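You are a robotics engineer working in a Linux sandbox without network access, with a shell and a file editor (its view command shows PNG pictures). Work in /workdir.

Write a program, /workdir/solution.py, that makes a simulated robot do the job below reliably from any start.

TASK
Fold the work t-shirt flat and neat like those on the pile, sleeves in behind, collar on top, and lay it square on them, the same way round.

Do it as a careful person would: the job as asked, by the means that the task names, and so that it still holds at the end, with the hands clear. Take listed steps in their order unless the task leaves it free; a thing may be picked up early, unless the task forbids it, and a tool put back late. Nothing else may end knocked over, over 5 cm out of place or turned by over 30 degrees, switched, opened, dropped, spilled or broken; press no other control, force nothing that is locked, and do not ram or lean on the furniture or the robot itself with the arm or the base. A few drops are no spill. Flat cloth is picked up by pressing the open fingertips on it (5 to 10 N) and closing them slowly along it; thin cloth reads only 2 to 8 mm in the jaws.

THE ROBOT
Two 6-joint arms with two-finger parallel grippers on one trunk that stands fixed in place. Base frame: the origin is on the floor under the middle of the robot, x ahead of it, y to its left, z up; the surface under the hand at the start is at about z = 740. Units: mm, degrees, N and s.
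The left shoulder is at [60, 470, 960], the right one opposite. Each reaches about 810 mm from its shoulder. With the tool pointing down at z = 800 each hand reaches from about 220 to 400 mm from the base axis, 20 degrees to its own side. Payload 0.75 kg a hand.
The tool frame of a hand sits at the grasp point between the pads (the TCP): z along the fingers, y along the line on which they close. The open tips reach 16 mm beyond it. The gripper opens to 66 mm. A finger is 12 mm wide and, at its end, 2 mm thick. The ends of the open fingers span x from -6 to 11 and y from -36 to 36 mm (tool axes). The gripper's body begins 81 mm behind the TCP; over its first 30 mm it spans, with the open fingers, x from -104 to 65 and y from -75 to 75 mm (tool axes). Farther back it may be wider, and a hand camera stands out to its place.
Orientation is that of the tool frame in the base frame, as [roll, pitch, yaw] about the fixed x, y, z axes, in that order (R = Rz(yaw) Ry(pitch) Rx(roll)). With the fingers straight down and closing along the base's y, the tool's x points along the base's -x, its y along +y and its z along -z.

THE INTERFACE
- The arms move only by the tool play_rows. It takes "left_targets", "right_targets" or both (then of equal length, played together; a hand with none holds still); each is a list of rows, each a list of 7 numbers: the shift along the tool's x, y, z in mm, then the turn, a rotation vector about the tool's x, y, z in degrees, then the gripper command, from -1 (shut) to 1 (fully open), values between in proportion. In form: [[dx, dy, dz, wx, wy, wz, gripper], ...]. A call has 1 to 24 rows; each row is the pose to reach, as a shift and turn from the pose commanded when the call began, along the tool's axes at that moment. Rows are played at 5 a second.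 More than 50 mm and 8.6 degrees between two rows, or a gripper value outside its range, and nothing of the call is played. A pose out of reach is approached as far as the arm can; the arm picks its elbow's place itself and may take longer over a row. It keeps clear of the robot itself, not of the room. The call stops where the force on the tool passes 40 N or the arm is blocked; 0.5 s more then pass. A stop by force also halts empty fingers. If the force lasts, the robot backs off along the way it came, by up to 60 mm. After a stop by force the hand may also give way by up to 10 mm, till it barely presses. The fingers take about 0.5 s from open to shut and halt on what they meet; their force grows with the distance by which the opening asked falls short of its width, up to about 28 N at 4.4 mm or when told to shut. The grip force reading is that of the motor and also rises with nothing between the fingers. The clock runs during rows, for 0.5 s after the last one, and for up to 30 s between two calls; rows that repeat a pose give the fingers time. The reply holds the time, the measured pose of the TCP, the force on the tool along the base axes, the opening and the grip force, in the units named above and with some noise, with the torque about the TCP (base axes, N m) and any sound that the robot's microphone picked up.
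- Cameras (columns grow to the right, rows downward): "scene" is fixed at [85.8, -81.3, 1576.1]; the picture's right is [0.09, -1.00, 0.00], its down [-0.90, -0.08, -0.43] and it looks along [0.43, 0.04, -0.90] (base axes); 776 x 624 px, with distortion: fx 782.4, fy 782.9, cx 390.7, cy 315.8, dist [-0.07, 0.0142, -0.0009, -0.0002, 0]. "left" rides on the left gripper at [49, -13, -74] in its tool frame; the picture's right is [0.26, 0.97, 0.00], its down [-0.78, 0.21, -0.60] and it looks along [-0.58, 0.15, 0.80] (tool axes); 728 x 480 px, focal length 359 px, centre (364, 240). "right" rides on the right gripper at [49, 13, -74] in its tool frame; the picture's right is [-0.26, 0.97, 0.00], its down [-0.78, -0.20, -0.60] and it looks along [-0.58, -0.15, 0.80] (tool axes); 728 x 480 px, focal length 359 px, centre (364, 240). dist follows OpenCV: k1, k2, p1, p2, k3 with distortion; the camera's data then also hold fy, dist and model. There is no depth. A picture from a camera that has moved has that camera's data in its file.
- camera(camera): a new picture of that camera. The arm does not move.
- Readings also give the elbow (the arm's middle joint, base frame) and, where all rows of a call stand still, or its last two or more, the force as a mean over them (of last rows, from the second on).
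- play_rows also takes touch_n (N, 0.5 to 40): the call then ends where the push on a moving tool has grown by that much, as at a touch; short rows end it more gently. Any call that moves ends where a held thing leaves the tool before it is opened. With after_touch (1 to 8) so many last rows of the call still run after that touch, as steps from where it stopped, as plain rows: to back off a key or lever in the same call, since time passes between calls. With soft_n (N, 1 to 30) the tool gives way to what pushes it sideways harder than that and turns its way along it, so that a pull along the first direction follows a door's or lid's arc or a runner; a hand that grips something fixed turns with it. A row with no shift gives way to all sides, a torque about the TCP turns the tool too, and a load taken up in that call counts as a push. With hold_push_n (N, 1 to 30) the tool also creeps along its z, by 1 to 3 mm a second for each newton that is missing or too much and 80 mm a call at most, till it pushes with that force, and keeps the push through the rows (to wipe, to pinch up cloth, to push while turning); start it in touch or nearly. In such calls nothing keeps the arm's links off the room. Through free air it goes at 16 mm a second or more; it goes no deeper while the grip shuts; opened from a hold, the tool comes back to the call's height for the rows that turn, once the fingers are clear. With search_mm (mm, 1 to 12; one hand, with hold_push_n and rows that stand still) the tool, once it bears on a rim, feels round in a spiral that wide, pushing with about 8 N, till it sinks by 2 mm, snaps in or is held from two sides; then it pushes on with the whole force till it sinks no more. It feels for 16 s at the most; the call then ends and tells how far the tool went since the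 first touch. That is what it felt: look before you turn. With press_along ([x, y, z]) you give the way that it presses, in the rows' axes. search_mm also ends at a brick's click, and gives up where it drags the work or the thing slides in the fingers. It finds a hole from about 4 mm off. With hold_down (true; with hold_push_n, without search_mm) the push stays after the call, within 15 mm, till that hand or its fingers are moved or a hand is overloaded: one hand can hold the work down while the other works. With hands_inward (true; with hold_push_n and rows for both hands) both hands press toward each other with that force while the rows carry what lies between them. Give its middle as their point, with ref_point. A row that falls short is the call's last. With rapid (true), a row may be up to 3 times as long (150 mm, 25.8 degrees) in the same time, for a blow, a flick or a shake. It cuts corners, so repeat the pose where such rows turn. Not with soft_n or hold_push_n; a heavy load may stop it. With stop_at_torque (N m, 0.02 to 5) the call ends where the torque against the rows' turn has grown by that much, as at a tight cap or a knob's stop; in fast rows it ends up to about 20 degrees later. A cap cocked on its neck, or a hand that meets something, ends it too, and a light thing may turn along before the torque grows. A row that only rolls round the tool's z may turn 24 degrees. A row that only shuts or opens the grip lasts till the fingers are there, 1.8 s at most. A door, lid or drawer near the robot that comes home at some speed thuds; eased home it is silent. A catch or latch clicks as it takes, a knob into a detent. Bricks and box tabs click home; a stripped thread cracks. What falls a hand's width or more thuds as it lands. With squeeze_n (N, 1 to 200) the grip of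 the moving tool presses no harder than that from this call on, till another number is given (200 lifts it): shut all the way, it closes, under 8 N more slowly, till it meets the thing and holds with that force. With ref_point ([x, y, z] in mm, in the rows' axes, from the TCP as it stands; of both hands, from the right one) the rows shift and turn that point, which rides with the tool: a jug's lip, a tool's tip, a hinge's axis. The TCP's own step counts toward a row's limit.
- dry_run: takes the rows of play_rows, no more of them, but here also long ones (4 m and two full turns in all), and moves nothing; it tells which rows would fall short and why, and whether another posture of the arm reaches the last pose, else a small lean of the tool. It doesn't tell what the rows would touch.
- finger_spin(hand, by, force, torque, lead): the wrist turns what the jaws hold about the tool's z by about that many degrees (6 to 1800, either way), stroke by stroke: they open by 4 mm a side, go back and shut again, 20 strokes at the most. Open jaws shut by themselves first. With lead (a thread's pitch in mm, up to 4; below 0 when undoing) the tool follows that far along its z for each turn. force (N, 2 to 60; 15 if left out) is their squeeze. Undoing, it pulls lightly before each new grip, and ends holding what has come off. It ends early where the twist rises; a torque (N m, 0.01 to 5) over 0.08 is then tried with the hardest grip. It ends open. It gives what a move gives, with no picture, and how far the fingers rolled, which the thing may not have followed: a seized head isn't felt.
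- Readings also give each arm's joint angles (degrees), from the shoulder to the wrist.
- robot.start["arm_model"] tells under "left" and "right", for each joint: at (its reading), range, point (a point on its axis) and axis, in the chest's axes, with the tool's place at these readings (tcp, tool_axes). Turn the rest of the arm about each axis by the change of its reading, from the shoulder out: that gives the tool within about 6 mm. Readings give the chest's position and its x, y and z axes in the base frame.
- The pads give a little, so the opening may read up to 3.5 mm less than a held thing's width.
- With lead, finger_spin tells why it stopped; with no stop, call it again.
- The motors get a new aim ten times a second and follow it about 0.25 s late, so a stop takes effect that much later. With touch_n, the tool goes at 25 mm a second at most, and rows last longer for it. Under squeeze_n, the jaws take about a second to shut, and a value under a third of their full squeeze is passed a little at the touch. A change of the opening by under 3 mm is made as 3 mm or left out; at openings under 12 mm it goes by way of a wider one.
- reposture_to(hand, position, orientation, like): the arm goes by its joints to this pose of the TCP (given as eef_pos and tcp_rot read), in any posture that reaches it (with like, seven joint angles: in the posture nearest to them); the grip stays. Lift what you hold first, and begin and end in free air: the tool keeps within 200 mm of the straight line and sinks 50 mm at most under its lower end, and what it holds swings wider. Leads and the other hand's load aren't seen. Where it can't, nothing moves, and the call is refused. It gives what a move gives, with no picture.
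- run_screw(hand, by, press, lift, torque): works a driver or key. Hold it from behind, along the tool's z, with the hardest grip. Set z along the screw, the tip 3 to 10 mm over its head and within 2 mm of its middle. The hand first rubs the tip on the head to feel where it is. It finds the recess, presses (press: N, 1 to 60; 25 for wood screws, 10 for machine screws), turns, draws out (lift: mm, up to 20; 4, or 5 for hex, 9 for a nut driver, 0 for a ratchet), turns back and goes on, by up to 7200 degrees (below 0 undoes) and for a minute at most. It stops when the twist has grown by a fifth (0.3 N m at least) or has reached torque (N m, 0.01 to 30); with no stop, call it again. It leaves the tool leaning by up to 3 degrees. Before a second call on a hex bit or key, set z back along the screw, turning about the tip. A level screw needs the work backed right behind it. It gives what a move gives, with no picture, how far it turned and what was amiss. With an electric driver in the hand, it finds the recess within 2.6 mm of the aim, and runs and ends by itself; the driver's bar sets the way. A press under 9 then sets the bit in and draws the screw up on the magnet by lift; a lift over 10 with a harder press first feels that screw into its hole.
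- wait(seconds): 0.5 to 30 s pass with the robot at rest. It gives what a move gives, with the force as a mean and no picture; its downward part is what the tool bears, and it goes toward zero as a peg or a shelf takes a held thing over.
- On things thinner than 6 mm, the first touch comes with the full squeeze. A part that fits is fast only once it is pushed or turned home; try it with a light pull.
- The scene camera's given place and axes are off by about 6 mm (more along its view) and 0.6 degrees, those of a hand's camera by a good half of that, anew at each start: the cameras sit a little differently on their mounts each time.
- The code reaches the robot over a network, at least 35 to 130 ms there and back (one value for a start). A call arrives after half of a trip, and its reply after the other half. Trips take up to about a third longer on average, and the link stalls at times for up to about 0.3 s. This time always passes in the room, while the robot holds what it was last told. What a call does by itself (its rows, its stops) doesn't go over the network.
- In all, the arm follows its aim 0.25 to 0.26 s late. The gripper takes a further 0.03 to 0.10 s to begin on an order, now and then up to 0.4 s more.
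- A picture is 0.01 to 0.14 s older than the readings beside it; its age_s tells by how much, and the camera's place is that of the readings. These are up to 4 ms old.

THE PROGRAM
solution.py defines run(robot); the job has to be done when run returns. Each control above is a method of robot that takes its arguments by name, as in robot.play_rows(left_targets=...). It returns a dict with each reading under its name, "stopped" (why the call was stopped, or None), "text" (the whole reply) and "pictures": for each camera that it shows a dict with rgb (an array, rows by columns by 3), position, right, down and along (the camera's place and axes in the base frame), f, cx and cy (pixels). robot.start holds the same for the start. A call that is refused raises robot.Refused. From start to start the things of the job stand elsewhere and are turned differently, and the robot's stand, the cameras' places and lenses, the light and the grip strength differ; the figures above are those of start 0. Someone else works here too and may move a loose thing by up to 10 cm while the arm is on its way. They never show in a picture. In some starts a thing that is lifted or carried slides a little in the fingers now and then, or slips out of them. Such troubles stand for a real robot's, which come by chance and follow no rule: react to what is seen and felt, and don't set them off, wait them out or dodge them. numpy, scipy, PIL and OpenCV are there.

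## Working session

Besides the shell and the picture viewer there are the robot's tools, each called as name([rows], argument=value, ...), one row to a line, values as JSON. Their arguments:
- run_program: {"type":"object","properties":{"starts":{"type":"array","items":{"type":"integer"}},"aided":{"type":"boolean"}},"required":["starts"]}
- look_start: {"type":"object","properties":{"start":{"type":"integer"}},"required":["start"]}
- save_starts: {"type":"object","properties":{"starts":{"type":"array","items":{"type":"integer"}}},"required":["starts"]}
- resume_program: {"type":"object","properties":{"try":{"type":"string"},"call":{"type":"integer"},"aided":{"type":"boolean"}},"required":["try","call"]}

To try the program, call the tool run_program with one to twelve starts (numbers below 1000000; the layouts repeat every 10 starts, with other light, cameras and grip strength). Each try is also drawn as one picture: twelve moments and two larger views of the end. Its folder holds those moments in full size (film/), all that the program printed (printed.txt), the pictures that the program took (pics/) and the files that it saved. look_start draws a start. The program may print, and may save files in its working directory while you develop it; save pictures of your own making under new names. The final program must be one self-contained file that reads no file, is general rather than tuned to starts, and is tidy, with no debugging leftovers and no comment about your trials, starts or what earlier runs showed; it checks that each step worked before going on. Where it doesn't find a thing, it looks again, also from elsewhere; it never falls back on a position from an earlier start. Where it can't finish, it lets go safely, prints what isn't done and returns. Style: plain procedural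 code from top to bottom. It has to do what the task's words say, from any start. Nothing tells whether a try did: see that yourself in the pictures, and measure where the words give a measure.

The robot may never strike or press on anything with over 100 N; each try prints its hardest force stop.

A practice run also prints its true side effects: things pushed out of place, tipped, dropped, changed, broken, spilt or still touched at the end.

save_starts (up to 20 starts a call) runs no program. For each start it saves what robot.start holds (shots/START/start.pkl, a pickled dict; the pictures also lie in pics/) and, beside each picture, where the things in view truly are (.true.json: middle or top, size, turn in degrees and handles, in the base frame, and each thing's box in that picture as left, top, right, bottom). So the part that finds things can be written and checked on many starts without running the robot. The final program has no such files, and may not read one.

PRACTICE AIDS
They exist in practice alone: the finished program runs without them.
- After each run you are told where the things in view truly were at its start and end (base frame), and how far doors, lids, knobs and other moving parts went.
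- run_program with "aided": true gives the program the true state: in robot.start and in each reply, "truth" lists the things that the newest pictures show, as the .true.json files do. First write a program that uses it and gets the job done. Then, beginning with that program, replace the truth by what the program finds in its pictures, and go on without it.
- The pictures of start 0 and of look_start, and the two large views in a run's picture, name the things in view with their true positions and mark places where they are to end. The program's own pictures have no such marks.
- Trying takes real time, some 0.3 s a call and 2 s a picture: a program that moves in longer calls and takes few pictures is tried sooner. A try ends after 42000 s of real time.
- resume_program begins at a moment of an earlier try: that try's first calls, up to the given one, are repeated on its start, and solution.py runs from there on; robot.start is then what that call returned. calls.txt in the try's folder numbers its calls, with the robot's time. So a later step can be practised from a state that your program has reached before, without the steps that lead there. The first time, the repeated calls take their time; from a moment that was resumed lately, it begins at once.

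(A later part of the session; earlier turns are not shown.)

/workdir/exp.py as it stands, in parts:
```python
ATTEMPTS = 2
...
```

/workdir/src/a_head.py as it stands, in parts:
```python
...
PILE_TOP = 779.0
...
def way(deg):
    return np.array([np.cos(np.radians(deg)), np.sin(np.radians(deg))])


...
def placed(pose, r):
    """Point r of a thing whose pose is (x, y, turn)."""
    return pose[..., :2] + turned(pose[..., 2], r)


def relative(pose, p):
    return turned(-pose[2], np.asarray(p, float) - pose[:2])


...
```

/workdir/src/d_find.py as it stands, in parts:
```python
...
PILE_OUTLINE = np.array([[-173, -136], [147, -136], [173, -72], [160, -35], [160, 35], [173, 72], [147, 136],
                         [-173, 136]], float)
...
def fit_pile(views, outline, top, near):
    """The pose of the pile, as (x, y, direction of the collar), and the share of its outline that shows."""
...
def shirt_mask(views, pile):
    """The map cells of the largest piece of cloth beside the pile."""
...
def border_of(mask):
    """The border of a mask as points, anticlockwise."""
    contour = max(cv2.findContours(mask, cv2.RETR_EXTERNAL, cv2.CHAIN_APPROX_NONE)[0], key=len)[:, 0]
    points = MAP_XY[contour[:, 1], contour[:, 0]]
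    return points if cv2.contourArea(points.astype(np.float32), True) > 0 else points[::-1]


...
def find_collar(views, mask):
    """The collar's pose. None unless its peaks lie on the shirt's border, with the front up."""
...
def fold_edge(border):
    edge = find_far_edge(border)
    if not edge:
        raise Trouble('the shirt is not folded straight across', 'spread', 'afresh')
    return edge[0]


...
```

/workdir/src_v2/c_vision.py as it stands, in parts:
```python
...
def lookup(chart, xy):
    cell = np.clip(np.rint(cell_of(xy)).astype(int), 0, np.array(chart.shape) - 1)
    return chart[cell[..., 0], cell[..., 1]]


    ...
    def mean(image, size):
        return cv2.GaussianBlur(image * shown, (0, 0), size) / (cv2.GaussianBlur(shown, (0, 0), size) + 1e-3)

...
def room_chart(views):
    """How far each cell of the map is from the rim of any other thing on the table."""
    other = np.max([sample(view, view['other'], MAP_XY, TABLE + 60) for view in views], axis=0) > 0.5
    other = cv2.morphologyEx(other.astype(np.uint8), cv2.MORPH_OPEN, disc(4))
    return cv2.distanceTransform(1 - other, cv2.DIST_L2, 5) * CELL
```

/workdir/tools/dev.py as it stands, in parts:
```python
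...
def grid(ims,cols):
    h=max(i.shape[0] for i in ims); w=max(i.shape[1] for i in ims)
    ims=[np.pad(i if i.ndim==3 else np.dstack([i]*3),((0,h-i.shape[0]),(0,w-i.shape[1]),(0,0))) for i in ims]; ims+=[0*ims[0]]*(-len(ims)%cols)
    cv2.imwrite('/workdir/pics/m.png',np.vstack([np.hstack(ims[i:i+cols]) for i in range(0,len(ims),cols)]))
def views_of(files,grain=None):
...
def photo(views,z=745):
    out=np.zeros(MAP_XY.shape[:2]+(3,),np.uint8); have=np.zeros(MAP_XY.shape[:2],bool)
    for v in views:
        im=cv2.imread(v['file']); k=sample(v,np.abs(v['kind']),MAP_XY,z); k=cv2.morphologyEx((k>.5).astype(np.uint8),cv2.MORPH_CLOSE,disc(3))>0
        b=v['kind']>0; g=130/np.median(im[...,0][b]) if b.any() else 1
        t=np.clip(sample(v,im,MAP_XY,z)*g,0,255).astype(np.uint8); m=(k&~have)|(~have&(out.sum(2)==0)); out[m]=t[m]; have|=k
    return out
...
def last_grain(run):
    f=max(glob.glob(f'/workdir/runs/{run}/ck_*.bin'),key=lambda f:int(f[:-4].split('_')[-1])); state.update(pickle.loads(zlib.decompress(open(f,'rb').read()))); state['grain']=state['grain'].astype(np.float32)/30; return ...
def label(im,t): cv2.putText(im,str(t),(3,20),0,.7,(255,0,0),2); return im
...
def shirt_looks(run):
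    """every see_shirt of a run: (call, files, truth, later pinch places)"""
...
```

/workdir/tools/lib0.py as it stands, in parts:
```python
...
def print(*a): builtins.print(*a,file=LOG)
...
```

View /workdir/pics/m.png

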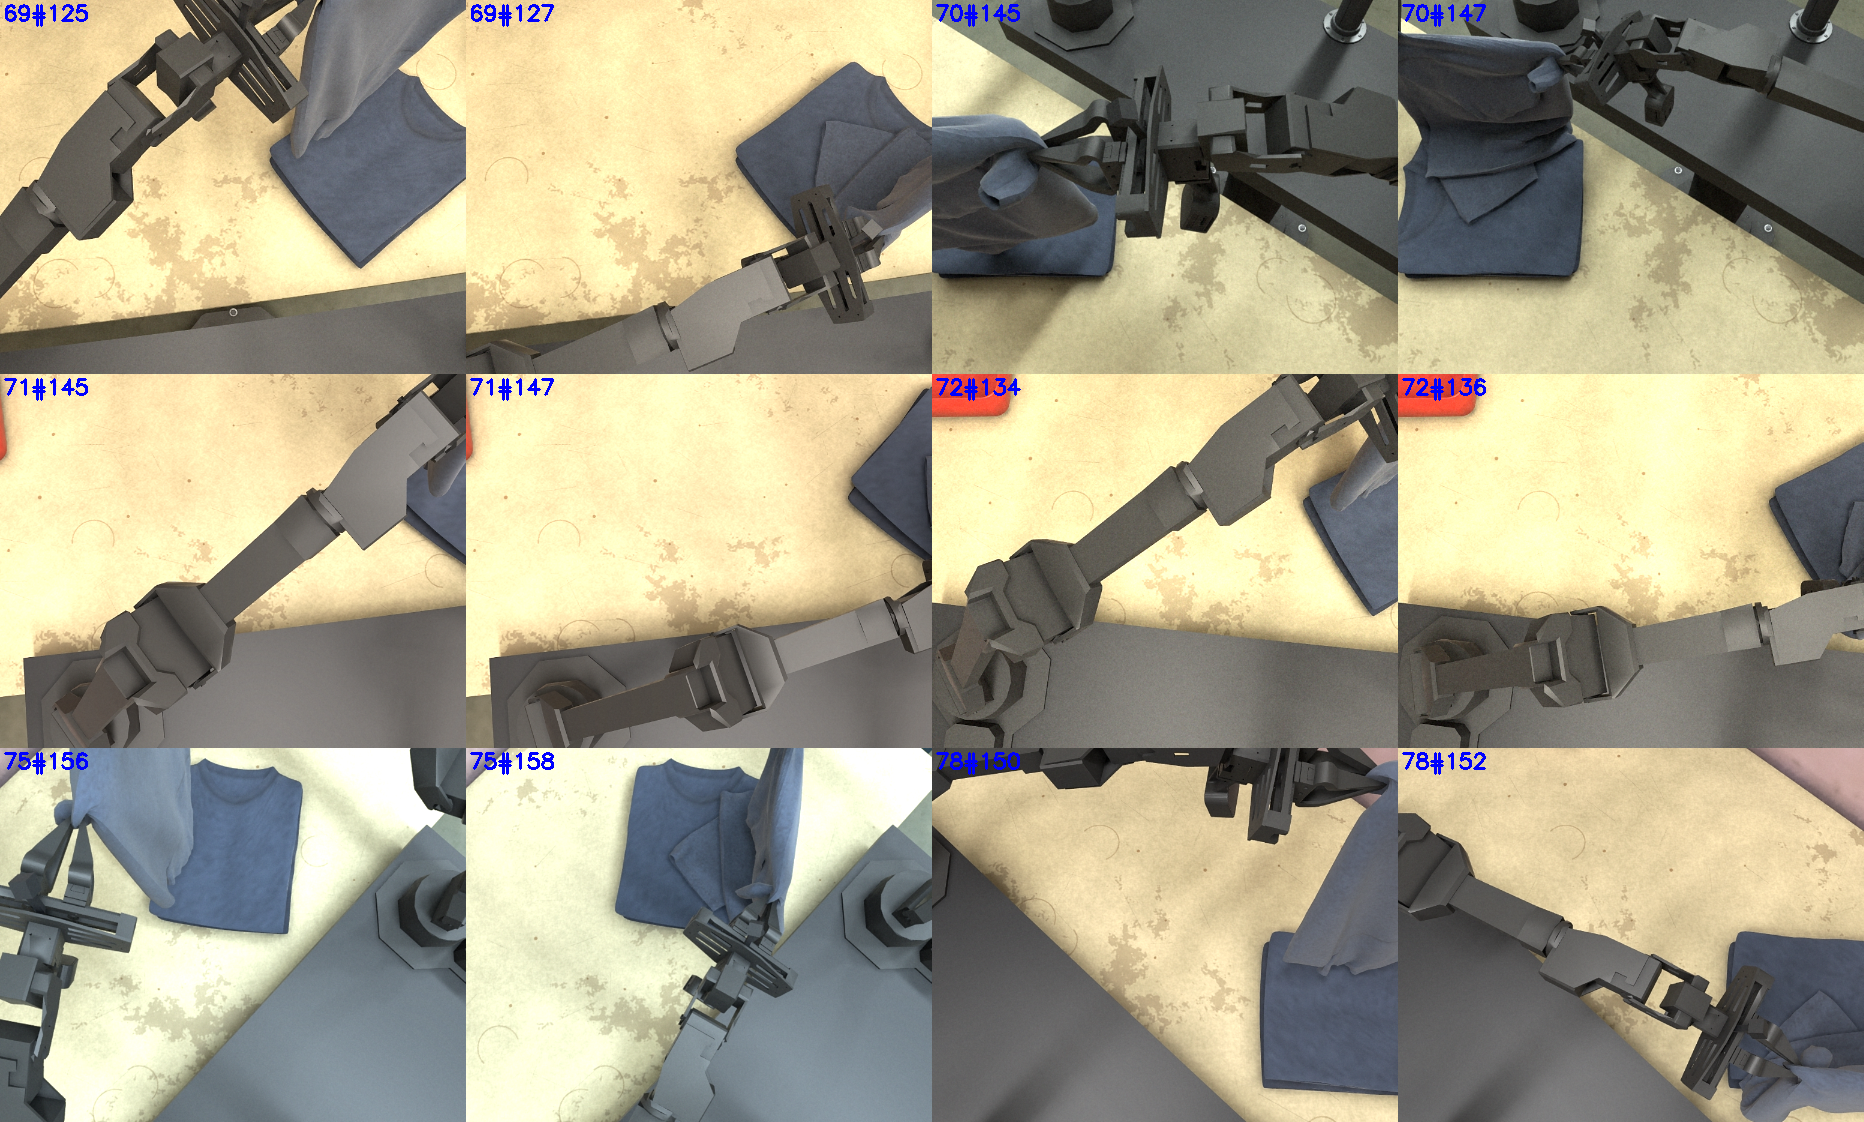

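```bash
cd /workdir
cat > /tmp/p.py <<'EOF'
exec(open('/workdir/tools/dev.py').read())
arr=lambda s:np.array(s.split(),float)
R=[]
for d in sorted(glob.glob('/workdir/runs/05[45]_*')):
    lines=open(d+'/log.txt').read().split('\n'); pose=None
    for i,l in enumerate(lines):
        if l.startswith('reading error right'): re_=[arr(x) for x in re.findall(r'\[(.*?)\]',l)]; nr=lines[i-1].startswith('no reg')
        if l.startswith('push'): push=arr(re.findall(r'\[(.*?)\]',l)[0]); lag=arr(re.findall(r'\[(.*?)\]',l)[1]); p0=pose; hd=arr(re.findall(r'\[(.*?)\]',lines[i-1])[0])
        if l.startswith('pile expected'): ex=arr(re.findall(r'\[(.*?)\]',l)[0]); sl=float(l.split()[-1]); pend=True
        if l.startswith('pile ['):
            pose=arr(re.findall(r'\[(.*?)\]',l)[0])
            if 'pend' in dir() and pend:
                pend=False; dr=ex[2]+push[2]
                over=(placed(pose,push[:2])-placed(ex,push[:2]))@way(dr)-sl
                print(d[-2:],push.astype(int),'dir',int(dr),'over %5.1f'%over,'sl',sl,'rerr %5.1f'%(re_[0][:2]@way(dr)),'lag %4.1f'%(lag[:2]@way(dr)),'res',pose-ex,'NOREG'*nr); R.append([push[2],over,re_[0][:2]@way(dr),lag[:2]@way(dr),dr])
R=np.array(R)
for s in (0,90,180,-90): print(s,(R[:,0]==s).sum(),R[R[:,0]==s,1].mean().round(1),R[R[:,0]==s,1].std().round(1))
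A=np.c_[[R[:,0]==s for s in (0,90,180,-90)]].T; A=np.c_[A,R[:,2:4]]; x=np.linalg.lstsq(A,R[:,1],rcond=None)[0]; print(x.round(2).tolist(),(A@x-R[:,1]).std())
EOF
python3 /tmp/p.py
```

```text
69 [-122 -143   90   70] dir 46 over   4.4 sl 0.0 rerr -11.2 lag  4.9 res [  5.5 -11.5  -4. ] NOREG
69 [186 -42 180  70] dir 120 over  -3.0 sl 0.0 rerr  16.3 lag  2.9 res [8.5 1.5 0. ] 
70 [-122 -143   90   50] dir 86 over  14.3 sl 0.0 rerr  10.3 lag  7.2 res [-4.  10.  -2.1] 
70 [ 55 143 -90  70] dir -110 over -15.9 sl 0.0 rerr -12.9 lag -3.9 res [-4.  18.5  0. ] 
70 [-122 -143   90   50] dir 45 over  15.8 sl -10.02 rerr  -1.1 lag  6.5 res [ 4.  -4.5 -2.8] 
70 [186 -42 180  70] dir 121 over   8.4 sl 0.0 rerr  12.7 lag  5.0 res [-10.    5.5   2.1] 
71 [ 26 143 -90  95] dir -89 over  -6.6 sl 0.0 rerr   4.8 lag -1.0 res [-6.   7.5 -1.9] 
71 [122 143 -90  20] dir -101 over -19.9 sl 0.0 rerr   2.0 lag -4.4 res [ 1.5 10.   4.8] 
71 [ -89 -143   90   70] dir 59 over   1.9 sl 0.0 rerr  11.5 lag  6.2 res [-4.   4.  -0.3] 
71 [-186   94    0   70] dir -56 over -52.9 sl 0.0 rerr  11.7 lag -3.0 res [-20.5  37.    7.5] 
72 [122 143 -90  35] dir -91 over -17.4 sl 0.0 rerr  13.4 lag -1.5 res [2.5 4.5 6.4] 
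72 [ 89 143 -90  50] dir -102 over  -3.3 sl 0.0 rerr  13.2 lag -5.7 res [-11.5   4.    1.2] 
72 [ -89 -143   90  125] dir 35 over   8.4 sl 0.0 rerr  -8.6 lag  7.8 res [ 5.5  1.5 -1.9] 
75 [ 26 143 -90  20] dir -92 over  -0.1 sl 0.0 rerr -11.0 lag -3.7 res [ 2.   1.5 -2.9] 
75 [ -26 -143   90   20] dir 83 over   0.7 sl 0.0 rerr   7.8 lag  2.8 res [ 1.   0.  -1.2] 
75 [ -55 -143   90  160] dir 47 over   0.0 sl -0.49 rerr   8.9 lag  4.3 res [  6.  -10.   -2.8] 
75 [186 -68 180  20] dir 129 over   5.3 sl 0.0 rerr   6.6 lag -0.6 res [-5.5  3.   0.4] 
75 [-186   68    0   20] dir -55 over  -6.0 sl 0.0 rerr -10.8 lag -0.4 res [-1.5  4.   1.6] 
78 [ -89 -143   90  125] dir 58 over  14.9 sl 0.0 rerr  -0.5 lag  4.1 res [19.   6.   0.1] 
78 [186 -42 180  20] dir 145 over   0.3 sl 0.0 rerr   6.0 lag  3.9 res [-1.5 -1.   0.5] 
78 [-186   94    0   35] dir -47 over -17.6 sl 0.0 rerr -13.5 lag -1.9 res [-7.5  7.   4.9] 
78 [-186   94    0   35] dir -54 over -32.7 sl 12.33 rerr -13.5 lag -2.5 res [-7.5 11.5  4.4] 
74 [ 55 143 -90 125] dir -107 over -18.8 sl 0.0 rerr   0.3 lag -4.7 res [-7.  21.   0.8] 
74 [-122  143  -90   20] dir -96 over  -3.7 sl 13.14 rerr   0.0 lag -5.0 res [ 0.  -6.   1.6] 
74 [-122 -143   90   70] dir 52 over  25.1 sl 0.0 rerr -13.6 lag  5.9 res [ 4.  24.  -1.7] 
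74 [-89 143 -90  35] dir -117 over  -5.6 sl 0.0 rerr   7.6 lag -2.8 res [7.5 4.  0.9] 
74 [-186   68    0   50] dir -39 over -30.6 sl 0.0 rerr   4.8 lag -1.9 res [-19.   17.    4.8] 
74 [186 -94 180  50] dir 126 over  17.2 sl 0.0 rerr  -5.6 lag  5.9 res [-18.5  10.    1.2] 
74 [-186   68    0   35] dir -61 over -22.7 sl 21.37 rerr   2.2 lag -4.8 res [-5.5  1.5 -2.1] 
76 [ -89 -143   90  125] dir 37 over  -0.5 sl 0.0 rerr   8.0 lag  6.0 res [ 4. -6.  0.] 
76 [186 -68 180  35] dir 118 over  -2.3 sl 0.0 rerr   2.9 lag  0.4 res [-2.5 -1.5  1.9] 
76 [-186  -94    0   35] dir -46 over  -9.6 sl 0.0 rerr  -1.5 lag -2.3 res [-1.5  8.  -1.7] NOREG
76 [-89 143 -90 125] dir -95 over   7.9 sl 0.0 rerr  -3.1 lag  1.9 res [-2.5 -4.   2.3] 
79 [-122 -143   90   70] dir 46 over  -3.3 sl 0.0 rerr   9.1 lag  6.0 res [  1.  -14.   -2.8] NOREG
79 [186 -68 180  70] dir 115 over  -9.2 sl 0.0 rerr  16.7 lag  5.9 res [-6.  -7.   5.2] 
79 [-186  -68    0   70] dir -41 over  -1.9 sl 0.0 rerr   7.4 lag -1.9 res [ 4.   6.  -0.8] 
79 [-89 143 -90  70] dir -107 over  14.6 sl 0.0 rerr  -2.2 lag -1.6 res [-11.5  -8.5   1.9] 
81 [ 26 143 -90  70] dir -88 over  -9.2 sl 0.0 rerr  22.9 lag -2.2 res [ 0.  10.  -1.6] 
81 [ 55 143 -90  50] dir -100 over   9.3 sl 0.0 rerr   7.8 lag -1.9 res [-9.  -1.5 -5.7] NOREG
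81 [ -55 -143   90  125] dir 47 over   8.3 sl 0.0 rerr  -8.0 lag  5.3 res [ 8.5 -5.5 -5.9] NOREG
81 [-186   94    0   20] dir -56 over -18.5 sl 0.0 rerr  23.0 lag  5.1 res [-7.5  9.   4.5] 
81 [186  42 180  35] dir 134 over  -9.6 sl 0.0 rerr   0.0 lag -4.6 res [ 6. -4. -4.] 
81 [-186  -42    0   35] dir -44 over  -7.5 sl 0.0 rerr  19.5 lag  2.4 res [-4.5  4.5 -1.6] 
81 [-186  -68    0   20] dir -40 over  -4.6 sl 5.26 rerr  17.9 lag  3.6 res [-0.5 -3.  -0.8] 
81 [-122  143  -90   70] dir -98 over  18.5 sl 0.0 rerr  13.2 lag  4.0 res [ -8.  -17.5   0. ] 
81 [186 -68 180  35] dir 162 over  17.5 sl 0.0 rerr  -5.2 lag  2.5 res [-21.5  -1.5   2.3] 
81 [  55 -143   90   95] dir 95 over  -9.5 sl 0.0 rerr  -1.0 lag  1.4 res [ 4.5 -6.  -3.5] 
83 [-122 -143   90   70] dir 44 over   0.3 sl 0.0 rerr  -2.8 lag  6.1 res [6.  0.  1.9] 
83 [186 -68 180  50] dir 122 over   1.5 sl 0.0 rerr   2.1 lag  5.7 res [-7.5  1.5  3.5] 
83 [186 -42 180  50] dir 118 over   2.5 sl -1.01 rerr   3.4 lag  6.3 res [-4.   1.5  2.5] 
83 [-186  -68    0   95] dir -35 over -11.0 sl 0.0 rerr   9.1 lag  0.1 res [ 1.5 27.5  2.8] 
83 [-89 143 -90  95] dir -89 over  -9.8 sl 0.0 rerr   7.3 lag -2.0 res [ 0.  12.5  1.7] 
0 12 -18.0 14.2
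90 14 5.8 8.9
180 11 2.6 8.7
-90 15 -4.0 11.7
[-14.97, -6.35, -2.74, 2.73, -0.33, 2.32] 9.444961299868412
```

```bash
cd /workdir && cat > /tmp/p.py <<'EOF'
exec(open('/workdir/tools/dev.py').read())
ims=[]
for run in ['055_start80','055_start81','054_start72','055_start83','055_start74','054_start75','055_start76','055_start77','054_start78','055_start79']:
    g=last_grain(run); S=shirt_looks(run); k=7 if run.endswith('77') else 3
    V=views_of(S[k-1][1],g); room=room_chart(V)
    im=photo(V); im[(room>0)&(room<3)]=(255,0,0); ims.append(label(im[80:440,100:560],run[9:]))
    V=views_of(S[k][1],g); P=np.array([450,-500,0.])
    P=fit_pile(V,PILE_OUTLINE,PILE_TOP,None)[0]
    m=shirt_mask(V,P); b=border_of(m); m2=shirt_mask(V[::-1],P); 
    L=[]
    for mm in (m,m2,shirt_mask(V[1:]+V[:1],P)):
        c=find_collar(V,mm); L.append(None if c is None else round(-relative(fold_edge(border_of(mm)),c[:2])[0]))
    c=find_collar(V,m)
    print(run,[int(lookup(room,p)) for p in ((700,395),(700,365),(700,335),(590,433),(590,405))],'edge',b[:,1].min(),b[:,1].max(),'collar',c,L)
grid(ims,4)
EOF
python3 /tmp/p.py
```

```text
055_start80 [0, 14, 42, 62, 66] edge -182.0 482.0 collar None [None, None, None]
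055_start81 [255, 287, 315, 208, 236] edge -178.0 482.0 collar None [None, None, None]
054_start72 [165, 197, 225, 119, 147] edge -186.0 476.0 collar None [None, None, None]
055_start83 [0, 0, 20, 65, 68] edge -178.0 476.0 collar None [None, None, None]
055_start74 [148, 180, 208, 137, 160] edge -178.0 474.0 collar None [None, None, None]
054_start75 [24, 56, 84, 32, 49] edge -162.0 512.0 collar None [None, None, None]
055_start76 [10, 42, 70, 34, 44] edge -170.0 476.0 collar None [None, None, None]
055_start77 [178, 203, 226, 110, 138] edge -180.0 500.0 collar None [None, None, None]
054_start78 [88, 120, 148, 51, 79] edge -32.0 520.0 collar None [None, None, None]
055_start79 [84, 116, 144, 85, 104] edge -196.0 486.0 collar None [None, None, None]
```

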